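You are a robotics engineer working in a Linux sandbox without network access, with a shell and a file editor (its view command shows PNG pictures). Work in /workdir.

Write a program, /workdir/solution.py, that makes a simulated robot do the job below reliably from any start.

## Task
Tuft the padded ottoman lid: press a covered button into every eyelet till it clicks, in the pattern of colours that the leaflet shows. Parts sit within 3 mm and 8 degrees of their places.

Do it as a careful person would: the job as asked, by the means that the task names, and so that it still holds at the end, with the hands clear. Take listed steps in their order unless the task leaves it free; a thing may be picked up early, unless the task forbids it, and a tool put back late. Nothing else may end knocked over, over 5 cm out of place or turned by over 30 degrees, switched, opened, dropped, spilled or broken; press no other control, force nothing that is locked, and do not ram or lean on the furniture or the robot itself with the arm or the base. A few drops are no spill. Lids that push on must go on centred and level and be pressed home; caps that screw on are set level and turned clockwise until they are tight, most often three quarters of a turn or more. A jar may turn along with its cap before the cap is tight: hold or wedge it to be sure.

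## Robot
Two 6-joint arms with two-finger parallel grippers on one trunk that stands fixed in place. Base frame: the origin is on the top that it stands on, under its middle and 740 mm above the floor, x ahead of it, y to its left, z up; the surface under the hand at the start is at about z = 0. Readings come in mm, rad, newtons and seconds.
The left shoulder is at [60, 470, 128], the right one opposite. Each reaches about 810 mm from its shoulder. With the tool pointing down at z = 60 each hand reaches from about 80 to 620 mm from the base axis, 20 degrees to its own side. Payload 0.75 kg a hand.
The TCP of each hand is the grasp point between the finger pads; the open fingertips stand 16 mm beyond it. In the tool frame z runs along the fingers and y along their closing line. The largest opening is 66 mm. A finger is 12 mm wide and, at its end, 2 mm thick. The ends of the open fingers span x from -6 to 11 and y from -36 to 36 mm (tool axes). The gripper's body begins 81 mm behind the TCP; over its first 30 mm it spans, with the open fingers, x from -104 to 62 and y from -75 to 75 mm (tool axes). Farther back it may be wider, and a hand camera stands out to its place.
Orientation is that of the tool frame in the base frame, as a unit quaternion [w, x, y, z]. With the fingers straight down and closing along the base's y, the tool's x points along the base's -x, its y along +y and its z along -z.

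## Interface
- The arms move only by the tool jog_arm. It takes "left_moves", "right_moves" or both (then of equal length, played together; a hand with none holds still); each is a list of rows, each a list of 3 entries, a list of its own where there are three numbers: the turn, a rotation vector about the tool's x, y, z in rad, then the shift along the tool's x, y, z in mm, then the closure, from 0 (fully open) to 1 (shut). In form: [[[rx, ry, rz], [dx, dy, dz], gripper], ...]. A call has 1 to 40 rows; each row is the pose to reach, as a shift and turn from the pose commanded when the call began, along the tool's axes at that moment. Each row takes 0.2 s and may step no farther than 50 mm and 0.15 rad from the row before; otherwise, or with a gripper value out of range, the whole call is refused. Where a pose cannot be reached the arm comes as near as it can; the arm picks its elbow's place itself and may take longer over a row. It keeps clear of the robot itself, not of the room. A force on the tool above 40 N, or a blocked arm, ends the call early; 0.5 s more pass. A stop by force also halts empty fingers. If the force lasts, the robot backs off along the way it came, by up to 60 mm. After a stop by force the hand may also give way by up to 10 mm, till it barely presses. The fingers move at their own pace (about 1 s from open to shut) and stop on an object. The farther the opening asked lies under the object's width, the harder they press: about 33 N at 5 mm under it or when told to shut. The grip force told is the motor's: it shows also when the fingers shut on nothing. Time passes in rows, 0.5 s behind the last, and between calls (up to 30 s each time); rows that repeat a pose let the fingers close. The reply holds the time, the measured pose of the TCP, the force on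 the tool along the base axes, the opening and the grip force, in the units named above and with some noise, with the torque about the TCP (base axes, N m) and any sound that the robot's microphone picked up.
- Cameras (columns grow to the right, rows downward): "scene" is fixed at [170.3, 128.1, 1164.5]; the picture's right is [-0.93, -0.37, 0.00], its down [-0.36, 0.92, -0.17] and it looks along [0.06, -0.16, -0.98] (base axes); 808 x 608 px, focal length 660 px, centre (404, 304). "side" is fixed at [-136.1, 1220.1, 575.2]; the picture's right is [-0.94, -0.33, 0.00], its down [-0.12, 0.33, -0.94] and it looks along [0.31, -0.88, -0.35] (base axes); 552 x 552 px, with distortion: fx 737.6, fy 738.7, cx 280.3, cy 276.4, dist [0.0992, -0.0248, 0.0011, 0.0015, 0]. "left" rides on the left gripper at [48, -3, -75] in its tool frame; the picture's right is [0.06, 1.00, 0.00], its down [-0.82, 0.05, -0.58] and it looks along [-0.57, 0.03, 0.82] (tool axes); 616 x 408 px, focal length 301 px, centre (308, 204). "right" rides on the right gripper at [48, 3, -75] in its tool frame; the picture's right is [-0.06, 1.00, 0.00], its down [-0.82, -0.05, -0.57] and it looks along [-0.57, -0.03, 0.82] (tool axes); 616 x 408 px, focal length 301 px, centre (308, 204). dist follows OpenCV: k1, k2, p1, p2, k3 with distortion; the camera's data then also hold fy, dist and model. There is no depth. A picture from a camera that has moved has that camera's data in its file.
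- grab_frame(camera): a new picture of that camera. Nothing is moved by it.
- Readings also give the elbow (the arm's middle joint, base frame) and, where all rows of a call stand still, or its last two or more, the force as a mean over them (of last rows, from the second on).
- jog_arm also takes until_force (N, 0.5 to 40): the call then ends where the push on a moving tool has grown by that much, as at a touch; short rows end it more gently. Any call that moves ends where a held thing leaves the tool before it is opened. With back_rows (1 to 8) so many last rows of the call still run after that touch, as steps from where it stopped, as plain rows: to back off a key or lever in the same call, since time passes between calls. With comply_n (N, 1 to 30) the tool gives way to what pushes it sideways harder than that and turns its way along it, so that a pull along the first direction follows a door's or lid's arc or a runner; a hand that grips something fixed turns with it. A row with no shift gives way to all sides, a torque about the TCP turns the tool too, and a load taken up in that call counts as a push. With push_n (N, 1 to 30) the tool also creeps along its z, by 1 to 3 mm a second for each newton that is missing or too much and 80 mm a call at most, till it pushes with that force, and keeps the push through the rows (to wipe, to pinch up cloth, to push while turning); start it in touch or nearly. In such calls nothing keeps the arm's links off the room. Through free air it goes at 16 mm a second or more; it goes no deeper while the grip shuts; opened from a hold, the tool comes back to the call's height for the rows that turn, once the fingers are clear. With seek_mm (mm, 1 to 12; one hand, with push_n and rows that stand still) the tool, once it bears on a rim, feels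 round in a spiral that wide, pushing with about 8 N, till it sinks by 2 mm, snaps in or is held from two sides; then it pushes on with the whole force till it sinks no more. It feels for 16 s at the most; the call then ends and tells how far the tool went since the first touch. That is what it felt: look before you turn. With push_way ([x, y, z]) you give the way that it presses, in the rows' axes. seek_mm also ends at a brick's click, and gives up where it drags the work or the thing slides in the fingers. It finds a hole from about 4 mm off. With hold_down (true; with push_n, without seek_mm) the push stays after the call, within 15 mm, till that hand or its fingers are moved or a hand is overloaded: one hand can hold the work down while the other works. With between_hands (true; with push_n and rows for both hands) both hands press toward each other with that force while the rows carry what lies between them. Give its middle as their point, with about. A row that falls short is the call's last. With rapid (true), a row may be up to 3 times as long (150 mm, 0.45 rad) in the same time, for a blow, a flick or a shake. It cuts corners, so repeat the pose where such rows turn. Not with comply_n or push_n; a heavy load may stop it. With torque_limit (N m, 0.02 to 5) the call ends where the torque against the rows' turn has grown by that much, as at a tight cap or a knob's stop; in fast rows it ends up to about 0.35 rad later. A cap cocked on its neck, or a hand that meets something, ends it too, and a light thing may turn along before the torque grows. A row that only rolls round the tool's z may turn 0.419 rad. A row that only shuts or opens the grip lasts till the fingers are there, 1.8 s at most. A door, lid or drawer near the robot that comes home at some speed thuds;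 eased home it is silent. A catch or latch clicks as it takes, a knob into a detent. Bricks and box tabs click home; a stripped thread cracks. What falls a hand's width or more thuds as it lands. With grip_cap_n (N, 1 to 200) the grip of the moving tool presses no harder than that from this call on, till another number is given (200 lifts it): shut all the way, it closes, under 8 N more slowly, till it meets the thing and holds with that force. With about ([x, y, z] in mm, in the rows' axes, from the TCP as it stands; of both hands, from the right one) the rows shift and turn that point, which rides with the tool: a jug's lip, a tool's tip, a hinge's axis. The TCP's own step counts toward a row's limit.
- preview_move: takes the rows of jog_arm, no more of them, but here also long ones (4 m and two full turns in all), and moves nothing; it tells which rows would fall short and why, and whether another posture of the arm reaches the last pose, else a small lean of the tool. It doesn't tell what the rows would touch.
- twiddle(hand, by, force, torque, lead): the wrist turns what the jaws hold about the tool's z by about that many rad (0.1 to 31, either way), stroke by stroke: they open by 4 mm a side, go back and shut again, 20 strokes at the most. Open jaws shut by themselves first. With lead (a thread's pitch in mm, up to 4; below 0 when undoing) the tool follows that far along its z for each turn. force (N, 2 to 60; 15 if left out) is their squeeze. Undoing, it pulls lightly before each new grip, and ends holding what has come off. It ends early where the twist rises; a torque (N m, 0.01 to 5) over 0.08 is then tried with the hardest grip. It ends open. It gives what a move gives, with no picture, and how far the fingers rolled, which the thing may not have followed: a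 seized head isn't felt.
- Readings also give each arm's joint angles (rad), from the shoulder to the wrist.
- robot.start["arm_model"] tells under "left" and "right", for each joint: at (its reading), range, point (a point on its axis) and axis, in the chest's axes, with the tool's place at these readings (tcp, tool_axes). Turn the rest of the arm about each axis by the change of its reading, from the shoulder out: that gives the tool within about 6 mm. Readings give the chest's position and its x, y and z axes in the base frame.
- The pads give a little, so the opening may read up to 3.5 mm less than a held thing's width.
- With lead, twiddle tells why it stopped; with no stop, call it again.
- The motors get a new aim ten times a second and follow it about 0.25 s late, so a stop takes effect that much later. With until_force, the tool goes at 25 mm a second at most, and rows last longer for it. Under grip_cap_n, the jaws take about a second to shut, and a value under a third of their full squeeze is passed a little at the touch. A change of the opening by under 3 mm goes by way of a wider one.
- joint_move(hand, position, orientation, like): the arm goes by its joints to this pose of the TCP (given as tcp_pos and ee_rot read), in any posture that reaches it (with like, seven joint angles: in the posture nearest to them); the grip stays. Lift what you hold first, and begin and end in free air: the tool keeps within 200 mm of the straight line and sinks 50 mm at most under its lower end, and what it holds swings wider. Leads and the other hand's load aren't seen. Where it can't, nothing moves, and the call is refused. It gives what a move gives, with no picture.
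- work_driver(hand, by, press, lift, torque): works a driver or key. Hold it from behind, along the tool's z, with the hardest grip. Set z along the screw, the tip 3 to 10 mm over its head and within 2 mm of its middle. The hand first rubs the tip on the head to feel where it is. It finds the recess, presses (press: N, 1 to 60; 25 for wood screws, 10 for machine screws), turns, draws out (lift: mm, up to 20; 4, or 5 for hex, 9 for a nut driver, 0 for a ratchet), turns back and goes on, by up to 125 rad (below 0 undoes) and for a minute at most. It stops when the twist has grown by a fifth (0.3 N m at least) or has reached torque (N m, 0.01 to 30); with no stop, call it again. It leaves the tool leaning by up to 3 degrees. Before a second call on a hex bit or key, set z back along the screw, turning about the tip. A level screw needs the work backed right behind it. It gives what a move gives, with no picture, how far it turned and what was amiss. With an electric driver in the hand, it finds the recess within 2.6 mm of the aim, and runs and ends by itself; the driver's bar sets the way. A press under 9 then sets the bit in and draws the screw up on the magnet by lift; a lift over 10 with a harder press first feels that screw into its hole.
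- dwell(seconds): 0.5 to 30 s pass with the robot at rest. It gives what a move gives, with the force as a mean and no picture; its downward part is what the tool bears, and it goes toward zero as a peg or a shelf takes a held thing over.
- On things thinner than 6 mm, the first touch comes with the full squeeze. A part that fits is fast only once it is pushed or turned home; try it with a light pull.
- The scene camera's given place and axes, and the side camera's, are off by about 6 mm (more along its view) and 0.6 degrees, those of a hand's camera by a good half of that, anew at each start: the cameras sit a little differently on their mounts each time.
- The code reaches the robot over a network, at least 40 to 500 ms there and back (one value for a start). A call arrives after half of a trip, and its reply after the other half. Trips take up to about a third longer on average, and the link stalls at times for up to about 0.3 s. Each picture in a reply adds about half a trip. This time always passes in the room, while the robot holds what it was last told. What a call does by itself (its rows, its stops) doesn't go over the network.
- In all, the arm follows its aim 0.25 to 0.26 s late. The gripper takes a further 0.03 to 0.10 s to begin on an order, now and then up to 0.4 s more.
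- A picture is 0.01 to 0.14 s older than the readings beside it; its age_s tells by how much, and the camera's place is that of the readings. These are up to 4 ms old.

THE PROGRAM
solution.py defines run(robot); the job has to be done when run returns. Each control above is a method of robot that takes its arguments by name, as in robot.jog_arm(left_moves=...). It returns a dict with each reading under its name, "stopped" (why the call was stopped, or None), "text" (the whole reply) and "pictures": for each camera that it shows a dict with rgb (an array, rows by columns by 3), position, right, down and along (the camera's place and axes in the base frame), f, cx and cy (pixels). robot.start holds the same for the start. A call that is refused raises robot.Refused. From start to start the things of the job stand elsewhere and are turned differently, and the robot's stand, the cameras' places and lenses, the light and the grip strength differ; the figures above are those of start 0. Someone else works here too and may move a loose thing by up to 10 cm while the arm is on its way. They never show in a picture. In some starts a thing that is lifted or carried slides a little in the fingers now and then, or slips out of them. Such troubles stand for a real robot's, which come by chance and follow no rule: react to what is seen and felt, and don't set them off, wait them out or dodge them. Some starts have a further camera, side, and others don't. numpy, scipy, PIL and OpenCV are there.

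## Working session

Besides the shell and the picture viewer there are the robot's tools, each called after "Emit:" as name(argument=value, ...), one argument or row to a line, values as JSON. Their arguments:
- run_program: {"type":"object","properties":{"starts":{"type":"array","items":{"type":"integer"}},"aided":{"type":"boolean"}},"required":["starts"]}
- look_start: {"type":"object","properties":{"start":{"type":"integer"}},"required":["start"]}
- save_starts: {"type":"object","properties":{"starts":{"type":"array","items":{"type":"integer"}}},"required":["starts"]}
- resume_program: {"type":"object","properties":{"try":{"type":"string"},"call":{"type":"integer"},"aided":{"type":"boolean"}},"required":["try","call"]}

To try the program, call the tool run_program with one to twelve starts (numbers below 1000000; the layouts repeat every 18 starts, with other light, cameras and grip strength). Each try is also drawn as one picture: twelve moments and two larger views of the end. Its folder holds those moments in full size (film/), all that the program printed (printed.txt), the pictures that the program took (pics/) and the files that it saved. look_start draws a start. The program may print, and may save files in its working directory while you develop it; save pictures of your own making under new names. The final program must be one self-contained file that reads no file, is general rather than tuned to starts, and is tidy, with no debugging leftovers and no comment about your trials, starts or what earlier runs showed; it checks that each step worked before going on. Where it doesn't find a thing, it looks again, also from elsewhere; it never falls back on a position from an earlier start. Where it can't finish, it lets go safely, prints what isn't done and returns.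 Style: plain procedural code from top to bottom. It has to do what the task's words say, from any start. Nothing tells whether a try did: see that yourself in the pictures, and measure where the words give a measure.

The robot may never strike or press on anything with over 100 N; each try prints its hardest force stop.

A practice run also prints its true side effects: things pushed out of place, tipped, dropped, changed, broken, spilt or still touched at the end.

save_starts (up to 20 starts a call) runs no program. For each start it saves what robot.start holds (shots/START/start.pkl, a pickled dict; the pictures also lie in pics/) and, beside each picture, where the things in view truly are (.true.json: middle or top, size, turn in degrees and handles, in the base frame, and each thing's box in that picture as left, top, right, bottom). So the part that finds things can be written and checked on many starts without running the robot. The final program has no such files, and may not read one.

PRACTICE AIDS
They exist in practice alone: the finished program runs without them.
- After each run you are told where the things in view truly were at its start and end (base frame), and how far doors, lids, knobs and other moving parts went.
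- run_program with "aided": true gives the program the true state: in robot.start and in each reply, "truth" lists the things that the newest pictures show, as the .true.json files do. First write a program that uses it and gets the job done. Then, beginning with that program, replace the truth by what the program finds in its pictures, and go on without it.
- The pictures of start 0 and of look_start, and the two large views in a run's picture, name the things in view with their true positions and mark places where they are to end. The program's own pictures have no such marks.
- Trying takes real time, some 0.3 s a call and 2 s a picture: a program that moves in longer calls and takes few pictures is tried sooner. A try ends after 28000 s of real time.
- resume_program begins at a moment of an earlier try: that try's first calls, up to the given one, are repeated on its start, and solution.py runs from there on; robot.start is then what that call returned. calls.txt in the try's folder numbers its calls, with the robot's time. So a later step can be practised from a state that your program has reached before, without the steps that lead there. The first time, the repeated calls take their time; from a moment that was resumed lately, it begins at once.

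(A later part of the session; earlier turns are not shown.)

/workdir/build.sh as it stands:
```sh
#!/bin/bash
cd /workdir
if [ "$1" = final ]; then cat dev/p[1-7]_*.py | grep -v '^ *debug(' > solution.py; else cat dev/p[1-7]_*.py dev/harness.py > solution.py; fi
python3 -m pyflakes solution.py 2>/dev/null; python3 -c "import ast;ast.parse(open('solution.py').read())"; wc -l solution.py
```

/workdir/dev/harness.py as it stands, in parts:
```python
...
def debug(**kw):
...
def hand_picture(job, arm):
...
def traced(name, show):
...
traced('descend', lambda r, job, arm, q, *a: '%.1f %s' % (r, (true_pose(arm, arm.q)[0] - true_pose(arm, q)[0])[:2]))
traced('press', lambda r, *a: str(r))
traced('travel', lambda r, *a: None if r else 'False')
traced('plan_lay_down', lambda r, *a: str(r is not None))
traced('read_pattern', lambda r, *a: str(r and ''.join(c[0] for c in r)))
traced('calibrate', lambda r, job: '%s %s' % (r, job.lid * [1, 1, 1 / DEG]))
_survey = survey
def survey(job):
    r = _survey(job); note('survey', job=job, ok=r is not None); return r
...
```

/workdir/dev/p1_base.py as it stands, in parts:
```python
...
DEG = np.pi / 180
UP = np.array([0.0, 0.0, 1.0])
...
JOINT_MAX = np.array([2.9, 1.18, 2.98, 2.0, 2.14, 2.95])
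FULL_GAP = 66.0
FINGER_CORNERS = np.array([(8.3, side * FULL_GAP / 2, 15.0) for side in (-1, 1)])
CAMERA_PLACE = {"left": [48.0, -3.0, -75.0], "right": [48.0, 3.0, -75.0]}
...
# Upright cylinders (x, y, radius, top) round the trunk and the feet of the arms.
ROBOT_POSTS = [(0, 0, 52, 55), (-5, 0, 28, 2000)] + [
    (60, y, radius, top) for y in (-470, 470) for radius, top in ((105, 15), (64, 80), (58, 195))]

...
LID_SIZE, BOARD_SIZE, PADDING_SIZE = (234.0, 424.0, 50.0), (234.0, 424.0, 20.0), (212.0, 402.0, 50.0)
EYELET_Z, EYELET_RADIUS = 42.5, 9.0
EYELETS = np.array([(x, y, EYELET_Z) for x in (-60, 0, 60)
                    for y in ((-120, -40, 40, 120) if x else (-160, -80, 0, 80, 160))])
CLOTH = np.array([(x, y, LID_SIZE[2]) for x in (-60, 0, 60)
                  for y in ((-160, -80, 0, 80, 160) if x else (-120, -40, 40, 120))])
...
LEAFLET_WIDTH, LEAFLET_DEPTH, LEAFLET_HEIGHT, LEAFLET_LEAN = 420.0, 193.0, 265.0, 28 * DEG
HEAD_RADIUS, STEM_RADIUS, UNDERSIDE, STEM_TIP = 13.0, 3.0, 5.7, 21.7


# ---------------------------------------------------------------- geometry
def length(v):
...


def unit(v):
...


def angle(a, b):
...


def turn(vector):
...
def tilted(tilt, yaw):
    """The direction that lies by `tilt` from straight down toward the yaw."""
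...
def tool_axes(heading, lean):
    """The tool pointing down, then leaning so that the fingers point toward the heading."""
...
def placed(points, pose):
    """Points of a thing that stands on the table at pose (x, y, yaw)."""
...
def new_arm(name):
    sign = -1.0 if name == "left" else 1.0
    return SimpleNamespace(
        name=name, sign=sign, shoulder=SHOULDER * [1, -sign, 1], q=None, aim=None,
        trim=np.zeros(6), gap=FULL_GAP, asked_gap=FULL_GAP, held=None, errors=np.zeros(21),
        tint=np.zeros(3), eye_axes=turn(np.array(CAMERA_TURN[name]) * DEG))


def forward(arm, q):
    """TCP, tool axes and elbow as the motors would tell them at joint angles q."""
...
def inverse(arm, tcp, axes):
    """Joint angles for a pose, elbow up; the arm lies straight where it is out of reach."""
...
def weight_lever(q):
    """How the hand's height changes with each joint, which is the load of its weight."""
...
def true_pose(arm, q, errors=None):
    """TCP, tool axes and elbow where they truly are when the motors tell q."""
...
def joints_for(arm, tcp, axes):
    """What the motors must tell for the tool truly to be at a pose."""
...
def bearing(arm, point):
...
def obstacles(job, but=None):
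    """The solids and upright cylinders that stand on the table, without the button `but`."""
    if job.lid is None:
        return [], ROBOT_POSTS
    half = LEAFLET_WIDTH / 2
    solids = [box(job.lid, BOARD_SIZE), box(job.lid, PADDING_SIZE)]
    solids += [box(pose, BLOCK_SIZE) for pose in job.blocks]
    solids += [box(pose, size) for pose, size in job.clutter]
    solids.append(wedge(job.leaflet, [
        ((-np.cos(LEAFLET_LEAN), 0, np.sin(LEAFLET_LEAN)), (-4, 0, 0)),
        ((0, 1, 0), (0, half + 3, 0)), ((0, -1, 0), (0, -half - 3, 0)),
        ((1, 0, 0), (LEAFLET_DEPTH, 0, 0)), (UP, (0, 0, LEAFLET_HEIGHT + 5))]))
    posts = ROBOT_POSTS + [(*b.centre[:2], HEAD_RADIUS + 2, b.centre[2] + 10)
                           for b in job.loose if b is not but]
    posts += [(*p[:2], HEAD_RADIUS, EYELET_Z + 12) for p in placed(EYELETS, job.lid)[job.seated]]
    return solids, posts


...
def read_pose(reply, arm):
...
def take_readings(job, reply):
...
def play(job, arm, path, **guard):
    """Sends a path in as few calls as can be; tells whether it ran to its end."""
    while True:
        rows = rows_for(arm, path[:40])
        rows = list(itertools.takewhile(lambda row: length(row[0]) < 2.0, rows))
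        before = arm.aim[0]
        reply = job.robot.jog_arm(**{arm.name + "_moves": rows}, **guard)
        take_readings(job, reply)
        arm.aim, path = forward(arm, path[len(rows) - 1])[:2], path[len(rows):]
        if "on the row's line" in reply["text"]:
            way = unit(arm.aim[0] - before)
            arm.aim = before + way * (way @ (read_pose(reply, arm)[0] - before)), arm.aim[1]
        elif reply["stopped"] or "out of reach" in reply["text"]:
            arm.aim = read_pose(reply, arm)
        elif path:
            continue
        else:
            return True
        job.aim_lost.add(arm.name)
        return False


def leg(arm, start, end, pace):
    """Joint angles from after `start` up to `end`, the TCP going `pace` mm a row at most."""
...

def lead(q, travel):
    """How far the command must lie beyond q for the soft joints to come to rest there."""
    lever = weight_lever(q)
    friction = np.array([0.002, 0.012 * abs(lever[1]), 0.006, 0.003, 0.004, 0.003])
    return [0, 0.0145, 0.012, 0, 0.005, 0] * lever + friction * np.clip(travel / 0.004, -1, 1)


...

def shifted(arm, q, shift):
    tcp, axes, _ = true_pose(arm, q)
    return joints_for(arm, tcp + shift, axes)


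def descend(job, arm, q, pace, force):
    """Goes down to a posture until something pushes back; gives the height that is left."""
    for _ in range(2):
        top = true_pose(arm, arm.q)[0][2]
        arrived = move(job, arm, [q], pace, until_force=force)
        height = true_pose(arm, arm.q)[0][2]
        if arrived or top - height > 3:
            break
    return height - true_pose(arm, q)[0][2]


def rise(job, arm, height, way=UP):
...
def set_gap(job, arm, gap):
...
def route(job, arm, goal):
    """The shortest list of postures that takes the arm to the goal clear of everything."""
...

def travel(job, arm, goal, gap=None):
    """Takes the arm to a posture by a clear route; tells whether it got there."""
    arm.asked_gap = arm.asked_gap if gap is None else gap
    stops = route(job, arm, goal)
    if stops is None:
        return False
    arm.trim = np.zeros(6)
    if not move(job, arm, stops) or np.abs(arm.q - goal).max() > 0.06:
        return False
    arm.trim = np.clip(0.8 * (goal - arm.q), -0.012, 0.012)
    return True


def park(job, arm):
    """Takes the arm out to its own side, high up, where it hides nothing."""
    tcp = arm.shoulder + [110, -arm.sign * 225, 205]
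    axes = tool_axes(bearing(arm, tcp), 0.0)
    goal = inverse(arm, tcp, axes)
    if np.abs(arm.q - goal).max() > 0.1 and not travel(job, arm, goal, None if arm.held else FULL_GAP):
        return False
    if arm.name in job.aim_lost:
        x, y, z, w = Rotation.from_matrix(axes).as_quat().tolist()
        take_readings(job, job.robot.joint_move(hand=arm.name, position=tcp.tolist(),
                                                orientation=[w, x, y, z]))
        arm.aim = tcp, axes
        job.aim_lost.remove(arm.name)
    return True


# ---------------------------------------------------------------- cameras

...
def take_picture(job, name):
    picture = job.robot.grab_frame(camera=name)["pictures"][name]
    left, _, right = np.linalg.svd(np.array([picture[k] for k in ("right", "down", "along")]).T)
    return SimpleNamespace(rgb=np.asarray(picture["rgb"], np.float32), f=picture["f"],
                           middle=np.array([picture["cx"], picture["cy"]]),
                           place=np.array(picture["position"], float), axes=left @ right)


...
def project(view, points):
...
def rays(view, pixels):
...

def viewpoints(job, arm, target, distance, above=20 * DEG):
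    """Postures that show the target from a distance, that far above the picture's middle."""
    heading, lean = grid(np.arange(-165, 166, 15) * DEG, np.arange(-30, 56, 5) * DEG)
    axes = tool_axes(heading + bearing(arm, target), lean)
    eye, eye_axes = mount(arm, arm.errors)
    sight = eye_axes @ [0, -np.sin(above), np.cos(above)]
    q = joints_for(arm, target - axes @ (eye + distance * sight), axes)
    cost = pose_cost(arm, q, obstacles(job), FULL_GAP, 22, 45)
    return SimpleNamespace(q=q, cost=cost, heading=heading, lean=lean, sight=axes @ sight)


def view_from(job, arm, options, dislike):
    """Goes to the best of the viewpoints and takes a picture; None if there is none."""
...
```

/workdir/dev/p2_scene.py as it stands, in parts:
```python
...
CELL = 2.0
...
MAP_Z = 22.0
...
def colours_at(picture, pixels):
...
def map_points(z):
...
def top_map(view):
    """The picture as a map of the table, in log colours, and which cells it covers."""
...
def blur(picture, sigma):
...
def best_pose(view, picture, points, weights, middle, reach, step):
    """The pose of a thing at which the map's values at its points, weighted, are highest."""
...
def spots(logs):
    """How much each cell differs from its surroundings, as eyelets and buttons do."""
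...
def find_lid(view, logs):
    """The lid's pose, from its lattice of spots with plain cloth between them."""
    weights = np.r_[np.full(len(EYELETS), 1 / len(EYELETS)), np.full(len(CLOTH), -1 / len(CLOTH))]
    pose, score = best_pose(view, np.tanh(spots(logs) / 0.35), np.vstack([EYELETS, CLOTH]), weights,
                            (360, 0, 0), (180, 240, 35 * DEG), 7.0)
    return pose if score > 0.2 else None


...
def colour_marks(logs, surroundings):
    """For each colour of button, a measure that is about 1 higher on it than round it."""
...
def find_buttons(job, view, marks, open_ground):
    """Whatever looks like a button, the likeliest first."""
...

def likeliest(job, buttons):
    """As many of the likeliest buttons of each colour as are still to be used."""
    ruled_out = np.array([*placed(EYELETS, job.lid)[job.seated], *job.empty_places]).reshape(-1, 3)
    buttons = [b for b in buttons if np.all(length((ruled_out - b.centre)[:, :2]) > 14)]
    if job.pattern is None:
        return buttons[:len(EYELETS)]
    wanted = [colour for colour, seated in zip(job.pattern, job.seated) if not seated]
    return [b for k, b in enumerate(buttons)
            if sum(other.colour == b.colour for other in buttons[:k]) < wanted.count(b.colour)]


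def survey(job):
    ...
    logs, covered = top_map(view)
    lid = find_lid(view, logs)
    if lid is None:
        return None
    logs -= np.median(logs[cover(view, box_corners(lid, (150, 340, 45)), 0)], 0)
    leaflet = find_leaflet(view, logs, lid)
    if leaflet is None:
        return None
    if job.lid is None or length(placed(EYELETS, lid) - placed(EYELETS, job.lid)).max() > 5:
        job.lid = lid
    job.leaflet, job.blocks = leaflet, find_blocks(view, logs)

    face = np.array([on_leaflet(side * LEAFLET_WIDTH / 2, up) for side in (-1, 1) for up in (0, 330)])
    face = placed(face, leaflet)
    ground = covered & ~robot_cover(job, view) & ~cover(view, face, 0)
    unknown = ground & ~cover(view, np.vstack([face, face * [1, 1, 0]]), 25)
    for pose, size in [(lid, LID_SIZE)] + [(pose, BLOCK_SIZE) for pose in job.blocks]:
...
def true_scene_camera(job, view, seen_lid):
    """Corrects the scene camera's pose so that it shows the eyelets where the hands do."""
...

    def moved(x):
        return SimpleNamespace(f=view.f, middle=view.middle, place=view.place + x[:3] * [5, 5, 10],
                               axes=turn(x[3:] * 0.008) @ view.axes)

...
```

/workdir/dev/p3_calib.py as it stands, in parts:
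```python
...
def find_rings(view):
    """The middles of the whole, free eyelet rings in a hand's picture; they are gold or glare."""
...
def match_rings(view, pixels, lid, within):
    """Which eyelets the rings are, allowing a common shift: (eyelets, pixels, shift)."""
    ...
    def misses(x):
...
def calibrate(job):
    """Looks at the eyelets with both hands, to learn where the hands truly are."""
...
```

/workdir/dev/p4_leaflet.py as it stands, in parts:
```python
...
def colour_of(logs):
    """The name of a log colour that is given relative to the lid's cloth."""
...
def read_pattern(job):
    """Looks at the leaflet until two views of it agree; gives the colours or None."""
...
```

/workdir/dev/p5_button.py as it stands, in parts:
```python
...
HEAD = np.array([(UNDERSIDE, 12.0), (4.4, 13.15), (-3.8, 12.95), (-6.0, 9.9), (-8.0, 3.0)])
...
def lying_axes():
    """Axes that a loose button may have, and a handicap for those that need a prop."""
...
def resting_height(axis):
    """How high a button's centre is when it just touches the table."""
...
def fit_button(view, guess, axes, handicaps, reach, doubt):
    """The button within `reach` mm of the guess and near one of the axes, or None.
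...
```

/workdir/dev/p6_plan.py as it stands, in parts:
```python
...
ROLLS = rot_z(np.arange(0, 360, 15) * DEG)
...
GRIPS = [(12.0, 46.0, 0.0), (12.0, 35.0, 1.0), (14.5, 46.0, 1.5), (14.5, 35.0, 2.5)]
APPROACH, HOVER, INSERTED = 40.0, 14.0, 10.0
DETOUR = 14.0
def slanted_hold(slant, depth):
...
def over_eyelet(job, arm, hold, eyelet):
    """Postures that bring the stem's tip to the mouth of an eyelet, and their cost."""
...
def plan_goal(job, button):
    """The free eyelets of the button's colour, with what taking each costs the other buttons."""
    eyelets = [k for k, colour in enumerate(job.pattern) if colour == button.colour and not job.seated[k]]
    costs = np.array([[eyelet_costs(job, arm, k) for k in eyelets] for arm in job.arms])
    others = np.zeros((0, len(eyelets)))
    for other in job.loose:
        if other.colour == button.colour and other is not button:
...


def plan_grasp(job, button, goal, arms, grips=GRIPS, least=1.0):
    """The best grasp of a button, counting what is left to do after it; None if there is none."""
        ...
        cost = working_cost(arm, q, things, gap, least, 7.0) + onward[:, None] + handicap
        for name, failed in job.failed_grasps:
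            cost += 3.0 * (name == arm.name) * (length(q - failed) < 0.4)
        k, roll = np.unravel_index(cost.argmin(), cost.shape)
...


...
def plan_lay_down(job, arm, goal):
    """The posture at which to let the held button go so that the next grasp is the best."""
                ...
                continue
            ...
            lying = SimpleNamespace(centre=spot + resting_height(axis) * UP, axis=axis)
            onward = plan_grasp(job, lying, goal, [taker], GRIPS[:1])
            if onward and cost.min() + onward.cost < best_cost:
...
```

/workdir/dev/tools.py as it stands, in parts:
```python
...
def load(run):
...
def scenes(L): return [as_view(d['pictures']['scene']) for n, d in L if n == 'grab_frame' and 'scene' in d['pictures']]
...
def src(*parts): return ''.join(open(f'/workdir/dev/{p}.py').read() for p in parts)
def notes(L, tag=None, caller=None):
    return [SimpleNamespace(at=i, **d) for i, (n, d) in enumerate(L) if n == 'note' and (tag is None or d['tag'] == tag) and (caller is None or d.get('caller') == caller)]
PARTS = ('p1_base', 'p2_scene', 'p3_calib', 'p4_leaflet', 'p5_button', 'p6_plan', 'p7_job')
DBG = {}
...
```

View /workdir/tmp/m0.png

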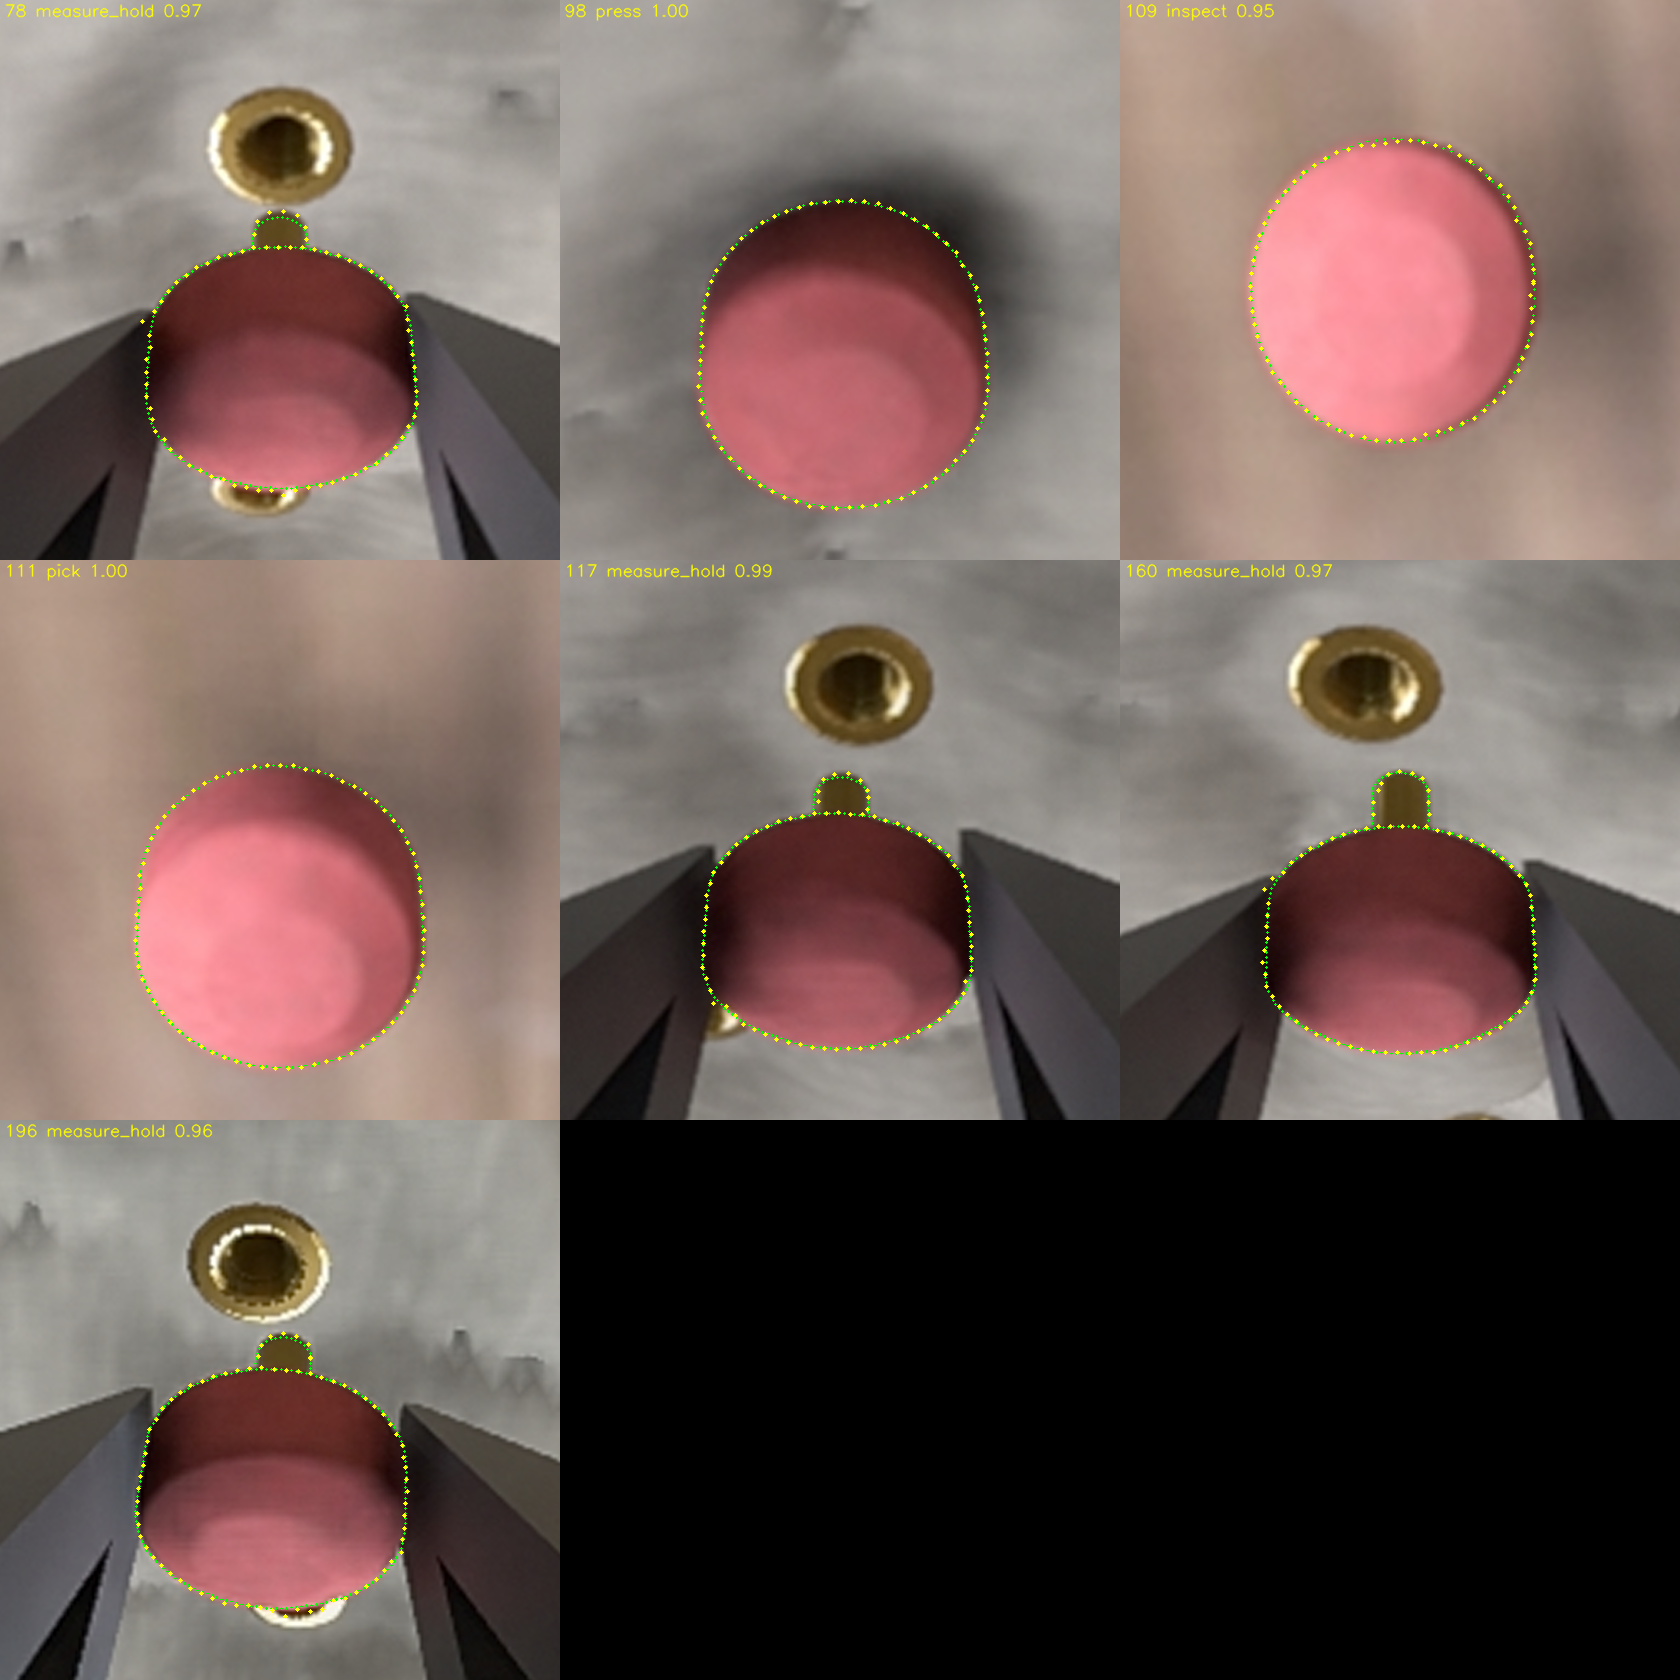

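```bash
cd /workdir && mkdir -p bak && cp -r dev bak/dev_a && python3 - <<'E'
import re
def sub(path, old, new, count=1):
    s = open(path).read()
    assert s.count(old) >= 1, (path, old)
    open(path, 'w').write(s.replace(old, new, count))
P1, P2, P3, P4, P6 = ('dev/%s.py' % n for n in ('p1_base', 'p2_scene', 'p3_calib', 'p4_leaflet', 'p6_plan'))
sub(P1, "EYELET_Z, EYELET_RADIUS = 42.5, 9.0", "EYELET_Z, EYELET_RADIUS = 40.0, 9.0")
sub(P1, "((105, 15), (64, 80), (58, 195))]", "((105, 15), (72, 85), (72, 205))]")
sub(P1, "ROBOT_POSTS = [(0, 0, 52, 55), (-5, 0, 28, 2000)]", "ROBOT_POSTS = [(0, 0, 58, 62), (-5, 0, 40, 2000)]")
sub(P1, "((105, 15), (72, 85), (72, 205))]", "((105, 15), (72, 205))]")
sub(P1, "(*p[:2], HEAD_RADIUS, EYELET_Z + 12)", "(*p[:2], HEAD_RADIUS, EYELET_Z + 14)")
s = open(P1).read()
a, b = s.index("def lead(q, travel):"), s.index("def shifted(")
s = s[:a] + '''def command(arm, q, travel):
    """What to command for the soft joints to come to rest at q when they go this way."""
    lever = weight_lever(q)
    friction = np.array([0.002, 0.012 * abs(lever[1]), 0.006, 0.003, 0.004, 0.003])
    sag = [0, 0.0145, 0.012, 0, 0.005, 0] * lever
    return q + sag + friction * np.clip(travel / 0.004, -1, 1) + arm.trim


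def move(job, arm, stops, pace=44.0, sense=None, **guard):
    """Takes the arm through the postures `stops`, first taking up the slack of each leg."""
    path = [inverse(arm, *arm.aim)]
    for last, q in zip([arm.q] + stops, stops):
        travel = q - last if sense is None else sense
        path += leg(arm, path[-1], command(arm, last, travel), 40.0)
        path += leg(arm, path[-1], command(arm, q, travel), pace)
    return play(job, arm, path[1:], **guard)


def line_up(job, arm, start, goal, within):
    """Stops at `start` so that going on will miss `goal` by no more than so many mm.

    Friction holds a joint short of its command, so each one backs off and comes up in the
    sense in which it is to go on. Gives these senses, or None if the arm was stopped.
    """
    sense = np.where(goal >= start, 1.0, -1.0)
    for _ in range(3):
        back = command(arm, start - sense * BACK_OFF, -sense)
        path = leg(arm, inverse(arm, *arm.aim), back, 10.0)
        if not play(job, arm, path + list(np.linspace(back, command(arm, start, sense), 4))):
            return None
        arm.trim = np.clip(arm.trim + start - arm.q, -0.025, 0.025)
        stuck = np.where((goal - arm.q) * sense < 0, arm.q, goal)
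        debug(start=start, goal=goal, q=arm.q, sense=sense, trim=arm.trim, arm=arm.name)
        if length(forward(arm, stuck)[0] - forward(arm, goal)[0]) < within:
            break
    return sense


''' + s[b:]
s = s.replace('''def descend(job, arm, q, pace, force):''', '''def descend(job, arm, q, pace, force, sense=None):''')
s = s.replace("move(job, arm, [q], pace, until_force=force)", "move(job, arm, [q], pace, sense, until_force=force)")
s = s.replace("FULL_GAP = 66.0\n", "BACK_OFF = np.array([0.006, 0.012, 0.012, 0.01, 0.012, 0.01])\nFULL_GAP = 66.0\n")
a, b = s.index("def travel(job"), s.index("# ---------------------------------------------------------------- cameras")
s = s[:a] + '''def follow_route(job, arm, goal):
    stops = route(job, arm, goal)
    if stops is None:
        return False
    arm.trim = np.zeros(6)
    if not move(job, arm, stops) or np.abs(arm.q - goal).max() > 0.06:
        return False
    arm.trim = np.clip(0.8 * (goal - arm.q), -0.012, 0.012)
    return True


def park(job, arm):
    """Takes the arm out to its own side, high up, where it hides nothing."""
    tcp = arm.shoulder + [110, -arm.sign * 225, 205]
    axes = tool_axes(bearing(arm, tcp), 0.0)
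    goal = inverse(arm, tcp, axes)
    if np.abs(arm.q - goal).max() > 0.1 and not follow_route(job, arm, goal):
        return False
    if arm.aim_lost:
        x, y, z, w = Rotation.from_matrix(axes).as_quat().tolist()
        take_readings(job, job.robot.joint_move(hand=arm.name, position=tcp.tolist(),
                                                orientation=[w, x, y, z]))
        arm.aim, arm.aim_lost = (tcp, axes), False
    return True


def travel(job, arm, goal, gap=None):
    """Takes the arm to a posture, with the other arm out of the way; tells whether it got there."""
    arm.asked_gap = arm.asked_gap if gap is None else gap
    return all(park(job, other) for other in job.arms if other is not arm) and follow_route(job, arm, goal)


''' + s[b:]
s = s.replace("        job.aim_lost.add(arm.name)\n", "        arm.aim_lost = True\n")
s = s.replace("q=None, aim=None,\n", "q=None, aim=None, aim_lost=True,\n")
s = s.replace('''    picture = job.robot.grab_frame(camera=name)["pictures"][name]
''', '''    reply = job.robot.grab_frame(camera=name)
    job.clicked |= "snap" in reply["text"]
    picture = reply["pictures"][name]
''')
s = s.replace('''def viewpoints(job''', '''def resected(view, points, pixels, shifts, turns):
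    """The view, moved by about `shifts` mm and `turns` rad to show the points at these pixels."""
    def moved(x):
        return SimpleNamespace(f=view.f, middle=view.middle, place=view.place + x[:3] * shifts,
                               axes=turn(x[3:] * turns) @ view.axes)

    return moved(least_squares(lambda x: np.r_[(project(moved(x), points) - pixels).ravel() / 0.3, x],
                               np.zeros(6), loss="soft_l1").x)


def viewpoints(job''')
open(P1, 'w').write(s)

sub(P2, '''    pose, score = best_pose(view, np.tanh(spots(logs) / 0.35), np.vstack([EYELETS, CLOTH]), weights,
                            (360, 0, 0), (180, 240, 35 * DEG), 7.0)
    return pose if score > 0.2 else None
''', '''    spot = spots(logs)
    pose, score = best_pose(view, np.tanh(spot / 0.35), np.vstack([EYELETS, CLOTH]), weights,
                            (360, 0, 0), (180, 240, 35 * DEG), 7.0)
    if score < 0.2:
        return None
    return best_pose(view, blur(spot, 1.0), EYELETS, np.ones(len(EYELETS)), pose, (8, 8, 2 * DEG), 2.0)[0]
''')
sub(P2, "placed(EYELETS, job.lid)).max() > 5:", "placed(EYELETS, job.lid)).max() > 10:")
s = open(P2).read()
a = s.index("\n    def moved(x):")
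s = s[:a] + '''    true = resected(view, placed(EYELETS, job.lid), pixels, (5, 5, 10), 0.008)
    job.scene = true.place, true.axes
'''
a, b = s.index("def likeliest("), s.index("def survey(")
s = s[:a] + '''def times_near(places, button):
    return sum(length((place - button.centre)[:2]) < 15 for place in places)


def likeliest(job, buttons):
    """As many of the likeliest buttons of each colour as are still to be used."""
    seats = placed(EYELETS, job.lid)[job.seated]
    for button in buttons:
        button.score *= 0.55 ** times_near(job.empty_places, button) * (not times_near(seats, button))
    buttons = sorted((b for b in buttons if b.score > 0.2), key=lambda b: -b.score)
    if job.pattern is None:
        return buttons[:len(EYELETS)]
    return [b for k, b in enumerate(buttons)
            if sum(other.colour == b.colour for other in buttons[:k]) < len(free_eyelets(job, b.colour))]


def free_eyelets(job, colour):
    return [k for k, wanted in enumerate(job.pattern) if wanted == colour and not job.seated[k]]


''' + s[b:]
open(P2, 'w').write(s)

sub(P3, "        park(job, arm)\n", "")
s = open(P4).read().replace("                park(job, arm)\n", "").replace("        park(job, arm)\n", ""); open(P4, 'w').write(s)
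sub(P6, "APPROACH, HOVER, INSERTED = 40.0, 14.0, 10.0", "APPROACH, HOVER, INSERTED = 40.0, 17.0, 9.0")
sub(P6, '''    eyelets = [k for k, colour in enumerate(job.pattern) if colour == button.colour and not job.seated[k]]
''', '''    eyelets = free_eyelets(job, button.colour)
''')
E
cat > dev/p7_job.py <<'E'


# ---------------------------------------------------------------- handling a button

def in_world(arm, hold):
    tcp, axes, _ = true_pose(arm, arm.q)
    return tcp + axes @ hold.centre, axes @ hold.axis


def still_held(arm):
    """Whether something keeps the shut fingers apart; if not, the button is written off."""
    if arm.gap < 2.5:
        arm.held = None
    return arm.held is not None


def inspect(job, arm, button):
    """Looks at a button from above to learn its pose; tells whether it is there."""
    tries = times_near(job.empty_places + job.hard_places, button)
    aslant = tilted(25 * DEG, bearing(arm, button.centre) + 0.9 * tries)
    for distance, sight in ((175, -UP), (200, aslant))[::-1 if tries % 2 else 1]:
        options = viewpoints(job, arm, button.centre, distance)
        view = view_from(job, arm, options, angle(options.sight, sight) / (8 * DEG)
                         + np.abs(options.heading) / (60 * DEG))
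        found = view and fit_button(view, button, *lying_axes(), 14, (8.0, 3 * DEG))
        if found:
            button.centre, button.axis = found.centre, found.axis
            if abs(found.centre[2] - resting_height(found.axis)) < 5 and angle(found.axis, -UP) > 30 * DEG:
                button.centre[2] = resting_height(found.axis)
            return True
    return False


def pick(job, button, grasp):
    """Takes the button by its head and lifts it; tells whether it is in the hand."""
    arm, q = grasp.arm, grasp.q
    closing = true_pose(arm, q)[1][:, 1]
    way = unit(UP - closing * closing[2])
    if not travel(job, arm, shifted(arm, q, APPROACH * way), grasp.gap):
        return False
    found = fit_button(hand_picture(job, arm), button, [button.axis], [0], 9, (3.0, 3 * DEG))
    if found is None:
        return False
    q = shifted(arm, q, found.centre - button.centre)
    sense = line_up(job, arm, shifted(arm, q, 20 * way), q, 1.0)
    if sense is not None and descend(job, arm, q, 4.0, 12, sense) < 3.5:
        set_gap(job, arm, 0.0)
        if 19 < arm.gap < 29:
            arm.held = SimpleNamespace(colour=button.colour, **vars(grasp.hold))
            job.loose = [b for b in job.loose if b is not button]
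        else:
            set_gap(job, arm, grasp.gap)
    rise(job, arm, APPROACH, way)
    return still_held(arm)


def measure_hold(arm, view):
    """Updates the hold from a picture of the hand; tells whether the button was found in it."""
    tcp, axes, _ = true_pose(arm, view.q)
    slant = np.arctan2(arm.held.axis[0], arm.held.axis[2])
    changes = np.arange(-60, 61, 5) * DEG
    guess = SimpleNamespace(colour=arm.held.colour, centre=tcp + axes @ arm.held.centre)
    found = fit_button(view, guess, slanted_hold(slant + changes, 0).axis @ axes.T,
                       0.3 * np.minimum(np.abs(changes), 0.5), 8, (1.5, 3 * DEG))
    if found:
        arm.held.centre, arm.held.axis = (found.centre - tcp) @ axes, found.axis @ axes
    return found is not None


def upright_at(arm, tip):
    """The posture nearest to the present one that stands the held button with its tip there."""
    axes = true_pose(arm, arm.q)[1]
    axes = Rotation.align_vectors(-UP, axes @ arm.held.axis)[0].as_matrix() @ axes
    return joints_for(arm, tip + STEM_TIP * UP - axes @ arm.held.centre, axes)


def find_mouth(job, view, eyelet):
    """Where the hand's picture shows a free eyelet, judged by all the rings in it; or None."""
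    which, pixels, _ = match_rings(view, find_rings(view), job.lid, 12)
    debug(which=which, pixels=pixels, eyelet=eyelet)
    if eyelet not in which:
        return None
    eyelets = placed(EYELETS, job.lid)
    true = resected(view, eyelets[which], pixels, (5, 5, 2), 0.005)
    return view.place + rays(view, pixels[which == eyelet][0]) * length(eyelets[eyelet] - true.place)


def hover(job, arm, goal):
    """Carries the button to above the best eyelet; gives (eyelet, its mouth) or None."""
    for _ in range(5):
        options = [over_eyelet(job, arm, arm.held, k) for k in goal.eyelets]
        costs = np.array([cost + extra + 0.3 * length(q - arm.q)
                          for (q, cost), extra in zip(options, goal.extra)])
        k, roll = np.unravel_index(costs.argmin(), costs.shape)
        if not np.isfinite(costs[k, roll]):
            return None
        eyelet = goal.eyelets[k]
        arrived = travel(job, arm, shifted(arm, options[k][0][roll], HOVER * UP))
        if not (still_held(arm) and arrived):
            return None
        view = hand_picture(job, arm)
        if not measure_hold(arm, view):
            return None
        centre, axis = in_world(arm, arm.held)
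        above = placed(EYELETS[eyelet], job.lid) + HOVER * UP
        if angle(axis, -UP) > 10 * DEG or length(centre + STEM_TIP * axis - above) > 8:
            continue
        mouth = find_mouth(job, view, eyelet)
        if mouth is not None:
            return eyelet, mouth
        goal.extra[k] += 2.0
        if goal.extra[k] > goal.extra.min() + 3.0 or len(goal.eyelets) == 1:
            look_round(job)
    return None


def insert(job, arm, goal):
    """Sets the held button's stem into an eyelet and lets go; gives (eyelet, mouth) or None."""
    for nudge in (0.0, 2.0, -2.0):
        target = hover(job, arm, goal)
        if target is None:
            return None
        tcp, axes, _ = true_pose(arm, arm.q)
        ahead = unit((target[1] - tcp - axes @ CAMERA_PLACE[arm.name]) * [1, 1, 0])
        q = upright_at(arm, target[1] + nudge * ahead)
        sense = line_up(job, arm, shifted(arm, q, 6 * UP), q, 0.5)
        if sense is None:
            return None
        left = descend(job, arm, shifted(arm, q, -INSERTED * UP), 2.5, 12, sense)
        if still_held(arm) and left < 3.5:
            let_go(job, arm, 28.0)
            return target
        rise(job, arm, HOVER + INSERTED - left)
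        if not still_held(arm):
            return None
    return None


def let_go(job, arm, height):
    set_gap(job, arm, 40.0)
    arm.held = None
    rise(job, arm, height)


def press(job, arm, mouth, colour):
    """Presses the button that stands in an eyelet with the shut fingers; tells whether it clicked."""
    guess = SimpleNamespace(colour=colour, centre=mouth + (UNDERSIDE + PROUD) * UP)
    found = fit_button(hand_picture(job, arm), guess, [-UP], [0], 7, (3.0, 3 * DEG))
    if found is None or length((found.centre - mouth)[:2]) > 7:
        return job.clicked
    set_gap(job, arm, 0.0)
    axes = true_pose(arm, arm.q)[1]
    lowest = np.array([2 - 6 * np.clip(axes[2, 0] / 0.1, -1, 1), 0.0, 15.5])
    q = joints_for(arm, guess.centre - HEAD[-1, 0] * UP - axes @ lowest, axes)
    sense = line_up(job, arm, shifted(arm, q, 9 * UP), q, 2.0)
    for depth, force in ((9, 16), (15, 20), (21, 20)):
        if not job.clicked and sense is not None:
            descend(job, arm, shifted(arm, q, -depth * UP), 2.5, force, sense)
    rise(job, arm, APPROACH)
    return job.clicked


def press_again(job, button, eyelet):
    """Goes to a button that already stands in its eyelet and presses it."""
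    options = [(arm, *over_eyelet(job, arm, slanted_hold(20 * DEG, 12.0), eyelet)) for arm in job.arms]
    arm, q, cost = min(options, key=lambda option: option[2].min())
    if not np.isfinite(cost.min()) or not travel(job, arm, shifted(arm, q[cost.argmin()], 20 * UP), 40.0):
        return False
    return press(job, arm, placed(EYELETS[eyelet], job.lid), button.colour)


def lay_down(job, arm, goal, came_from):
    """Lays the held button on the table, the better to be taken again."""
    for q in (plan_lay_down(job, arm, goal), came_from):
        if q is not None and still_held(arm) and travel(job, arm, shifted(arm, q, 30 * UP)):
            break
    if still_held(arm):
        measure_hold(arm, hand_picture(job, arm))
        centre, axis = in_world(arm, arm.held)
        descend(job, arm, shifted(arm, arm.q, (resting_height(axis) - centre[2]) * UP), 3.0, 12)
    let_go(job, arm, APPROACH)


def work_on(job, button):
    """One turn with a button: it is pressed into an eyelet, or laid down for a better grasp."""
    job.clicked, goal = False, plan_goal(job, button)
    grasp = plan_grasp(job, button, goal, job.arms, GRIPS[:2])
    arm = grasp.arm if grasp else min(job.arms, key=lambda a: length(button.centre - a.shoulder))
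    if not inspect(job, arm, button):
        job.empty_places.append(button.centre)
        return
    job.hard_places.append(button.centre)
    for eyelet in goal.eyelets:
        if length((button.centre - placed(EYELETS[eyelet], job.lid))[:2]) < 7 and button.axis[2] < -0.95:
            job.loose = [b for b in job.loose if b is not button]
            job.seated[eyelet] = press_again(job, button, eyelet)
            return
    grasp = plan_grasp(job, button, goal, job.arms) or plan_grasp(job, button, goal, job.arms, least=-3.0)
    debug(button=vars(button).copy(), grasp=grasp, goal=goal)
    if grasp is None:
        return
    job.tried_grasps.append((grasp.arm.name, grasp.q))
    if not pick(job, button, grasp):
        return
    target = insert(job, grasp.arm, goal) if grasp.direct else None
    if target:
        job.seated[target[0]] = press(job, grasp.arm, target[1], button.colour)
    elif grasp.arm.held:
        lay_down(job, grasp.arm, goal, grasp.q)


# ---------------------------------------------------------------- the job

# Places on an arm's own side of the table that its camera looks at for a missing button.
SEARCH_PLACES = [(360, 110), (170, 90), (170, 300), (360, 340), (540, 290), (270, 520), (470, 500)]


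def look_round(job):
    """Parks both hands and surveys the table, more than once if need be."""
    for _ in range(3):
        for arm in job.arms:
            park(job, arm)
        view = survey(job)
        if view:
            return view
    return None


def next_button(job, colour):
    """The button of this colour with the fewest setbacks and neighbours, or None."""
    def rank(button):
        crowding = sum(length(button.centre - other.centre) < 45 for other in job.loose)
        return times_near(job.hard_places, button) // 2, crowding, -button.score

    return min((b for b in job.loose if b.colour == colour), key=rank, default=None)


def search(job, colour):
    """Looks over the table with the hands for a button that the scene camera misses."""
    for arm, (x, y) in itertools.product(job.arms, SEARCH_PLACES):
        place = np.array([x, -arm.sign * y, MAP_Z])
        options = viewpoints(job, arm, place, 290, 12 * DEG)
        view = view_from(job, arm, options, angle(options.sight, -UP) / (10 * DEG))
        if view is None:
            continue
        logs, covered = top_map(view)
        marks = {colour: colour_marks(logs - view.tint, 20 / CELL)[colour]}
        near = covered & (length(map_points(MAP_Z) - place) < 170)
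        for button in likeliest(job, find_buttons(job, view, marks, near))[:1]:
            if button.score > 0.35:
                job.loose.append(button)
                return button
    return None


def tuft(job, colour):
    """Fills the free eyelets of one colour, as far as a fair number of turns allows."""
    for _ in range(3 * len(free_eyelets(job, colour)) + 3):
        if not free_eyelets(job, colour) or look_round(job) is None:
            return
        button = next_button(job, colour) or search(job, colour)
        if button is None:
            return
        work_on(job, button)


def colours_on_lid(job, view):
    """The colour of the button that the scene picture shows on each eyelet, or None."""
    logs = np.log(blur(view.rgb, 1.2) + 4)
    cloth = np.median(colours_at(logs, project(view, placed(CLOTH, job.lid))), 0)
    heads = placed(EYELETS, job.lid) + (UNDERSIDE - HEAD[-1, 0]) * UP
    return [colour_of(colour) if colour[1] > 0.15 or length(colour - colour[1]) > 0.28 else None
            for colour in colours_at(logs, project(view, heads)) - cloth]


def do_job(job):
    """Gives what is not done, or None."""
    view = look_round(job)
    if view is None:
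        return "the lid and its leaflet were not found"
    seen_lid = job.lid
    if not calibrate(job):
        return "the hands' cameras did not find the eyelets"
    true_scene_camera(job, view, seen_lid)
    look_round(job)
    job.pattern = read_pattern(job)
    if job.pattern is None:
        return "the leaflet could not be read"
    debug(job=job)

    # The leaflet goes colour by colour, from the fewest buttons to the most.
    for colour in 2 * sorted(sorted(set(job.pattern)), key=job.pattern.count):
        tuft(job, colour)

    view = look_round(job)
    if view is None:
        return "the lid could not be checked"
    amiss = [f"{wanted} at eyelet {k + 1}" for k, (wanted, seen) in
             enumerate(zip(job.pattern, colours_on_lid(job, view))) if seen != wanted or not job.seated[k]]
    return "no button is pressed home for " + ", ".join(amiss) if amiss else None


def run(robot):
    job = SimpleNamespace(
        robot=robot, arms=[new_arm("left"), new_arm("right")], scene=None, lid=None, pattern=None,
        loose=[], seated=np.zeros(len(EYELETS), bool), clicked=False,
        empty_places=[], hard_places=[], tried_grasps=[])
    take_readings(job, robot.start)
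    for arm in job.arms:
        arm.aim = read_pose(robot.start, arm)
    try:
        trouble = do_job(job)
    except robot.Refused as refusal:
        trouble = f"a move was refused ({refusal})"
    print(f"Not done: {trouble}." if trouble else "Done: every button has clicked into its eyelet.")
E
python3 - <<'E'
def sub(path, old, new):
    s = open(path).read(); assert old in s, old; open(path,'w').write(s.replace(old,new))
sub('/workdir/dev/p6_plan.py','''        for name, failed in job.failed_grasps:
            cost += 3.0 * (name == arm.name) * (length(q - failed) < 0.4)''','''        for name, place, tried in job.tried_grasps:
            if name == arm.name and times_near([place], button):
                cost += 3.0 * (length(q - tried) < 0.4)''')
sub('/workdir/dev/p7_job.py','job.tried_grasps.append((grasp.arm.name, grasp.q))','job.tried_grasps.append((grasp.arm.name, button.centre, grasp.q))')
sub('/workdir/dev/p1_base.py','HEAD_RADIUS, STEM_RADIUS, UNDERSIDE, STEM_TIP = 13.0, 3.0, 5.7, 21.7\n','HEAD_RADIUS, STEM_RADIUS, UNDERSIDE, STEM_TIP = 13.0, 3.0, 5.7, 21.7\nPROUD = 2.0  # how high a button stands over its eyelet before the click\n')
sub('/workdir/dev/p6_plan.py','''            onward = plan_grasp(job, lying''','''            onward = plan_grasp(job, lying''')
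sub('/workdir/dev/harness.py',"traced('press', lambda r, *a: str(r))","traced('press', lambda r, *a: str(r))\ntraced('search', lambda r, *a: str(r and r.centre))\ntraced('line_up', lambda r, job, arm, start, *a: '%s %s' % (r is not None, forward(arm, arm.q)[0] - forward(arm, start)[0]))\ntraced('find_mouth', lambda r, *a: None if r is not None else 'None')")
E
grep -n "aim_lost\|settle\|lead(" dev/p*.py dev/harness.py; ./build.sh
```

```text
dev/p1_base.py:108:        name=name, sign=sign, shoulder=SHOULDER * [1, -sign, 1], q=None, aim=None, aim_lost=True,
dev/p1_base.py:309:        arm.aim_lost = True
dev/p1_base.py:432:    if arm.aim_lost:
dev/p1_base.py:436:        arm.aim, arm.aim_lost = (tcp, axes), False
1641 solution.py
```

```bash
cd /workdir && python3 - <<'E'
def sub(path, old, new):
    s = open(path).read(); assert old in s, old; open(path,'w').write(s.replace(old,new))
P='dev/p7_job.py'
sub(P,'''    for _ in range(5):
        options = [over_eyelet(job, arm, arm.held, k) for k in goal.eyelets]
        costs = np.array([cost + extra + 0.3 * length(q - arm.q)
                          for (q, cost), extra in zip(options, goal.extra)])
''','''    dislike = np.outer(goal.extra, np.ones(len(ROLLS)))
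    for _ in range(5):
        options = [over_eyelet(job, arm, arm.held, k) for k in goal.eyelets]
        costs = dislike + [cost + 0.3 * length(q - arm.q) for q, cost in options]
''')
sub(P,'''        goal.extra[k] += 2.0
        if goal.extra[k] > goal.extra.min() + 3.0 or len(goal.eyelets) == 1:
            look_round(job)
''','''        dislike[k, roll] += 3.0
        look_round(job)
''')
E
./build.sh; cat > tmp/t19.py <<'E'
import sys; sys.path.insert(0,'/workdir/dev')
from tools import *
exec(src(*PARTS))
L=load('010_start3'); S=scenes(L); N=notes(L,'survey')
for s,v in zip(N,S):
    job=s.job
    if job.scene is not None: v.place,v.axes=job.scene
    logs,_=top_map(v); print(s.n,find_lid(v,logs)*[1,1,1/DEG], colours_on_lid(job,v))
E
python3 tmp/t19.py
```

```text
1640 solution.py
5 [392.8   20.28  -0.23] [None, None, None, None, None, None, None, None, None, 'white', None, None, None]
39 [383.67  24.59  -0.28] [None, None, None, None, None, None, None, None, None, None, None, None, None]
45 [383.67  24.59  -0.28] [None, None, None, None, None, None, None, None, None, None, None, None, None]
54 [383.67  24.59  -0.28] [None, None, None, None, None, None, None, None, None, None, None, None, None]
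68 [383.67  24.59  -0.28] [None, None, None, None, None, None, None, None, None, None, None, None, None]
72 [383.67  24.59  -0.28] [None, None, None, None, None, None, None, None, None, None, None, None, None]
76 [383.67  24.59  -0.28] [None, None, None, None, None, None, None, None, None, None, None, None, None]
88 [383.67  24.59  -0.28] [None, None, None, None, None, None, None, None, None, None, None, None, None]
106 [383.67  24.67  -0.22] [None, None, None, None, 'red', None, None, None, None, None, 'white', None, None]
128 [383.67  24.67  -0.22] [None, None, None, None, 'red', None, None, None, None, None, 'white', None, None]
149 [383.67  24.67  -0.22] [None, None, None, None, 'red', None, None, None, None, None, 'white', None, None]
176 [383.62  24.67  -0.22] [None, None, None, None, 'red', None, 'red', None, None, None, 'white', None, None]
190 [383.62  24.67  -0.21] [None, None, None, None, 'red', None, 'red', None, None, None, 'white', None, None]
194 [383.66  24.77  -0.22] [None, None, None, None, 'red', None, 'red', None, None, None, 'white', None, None]
```

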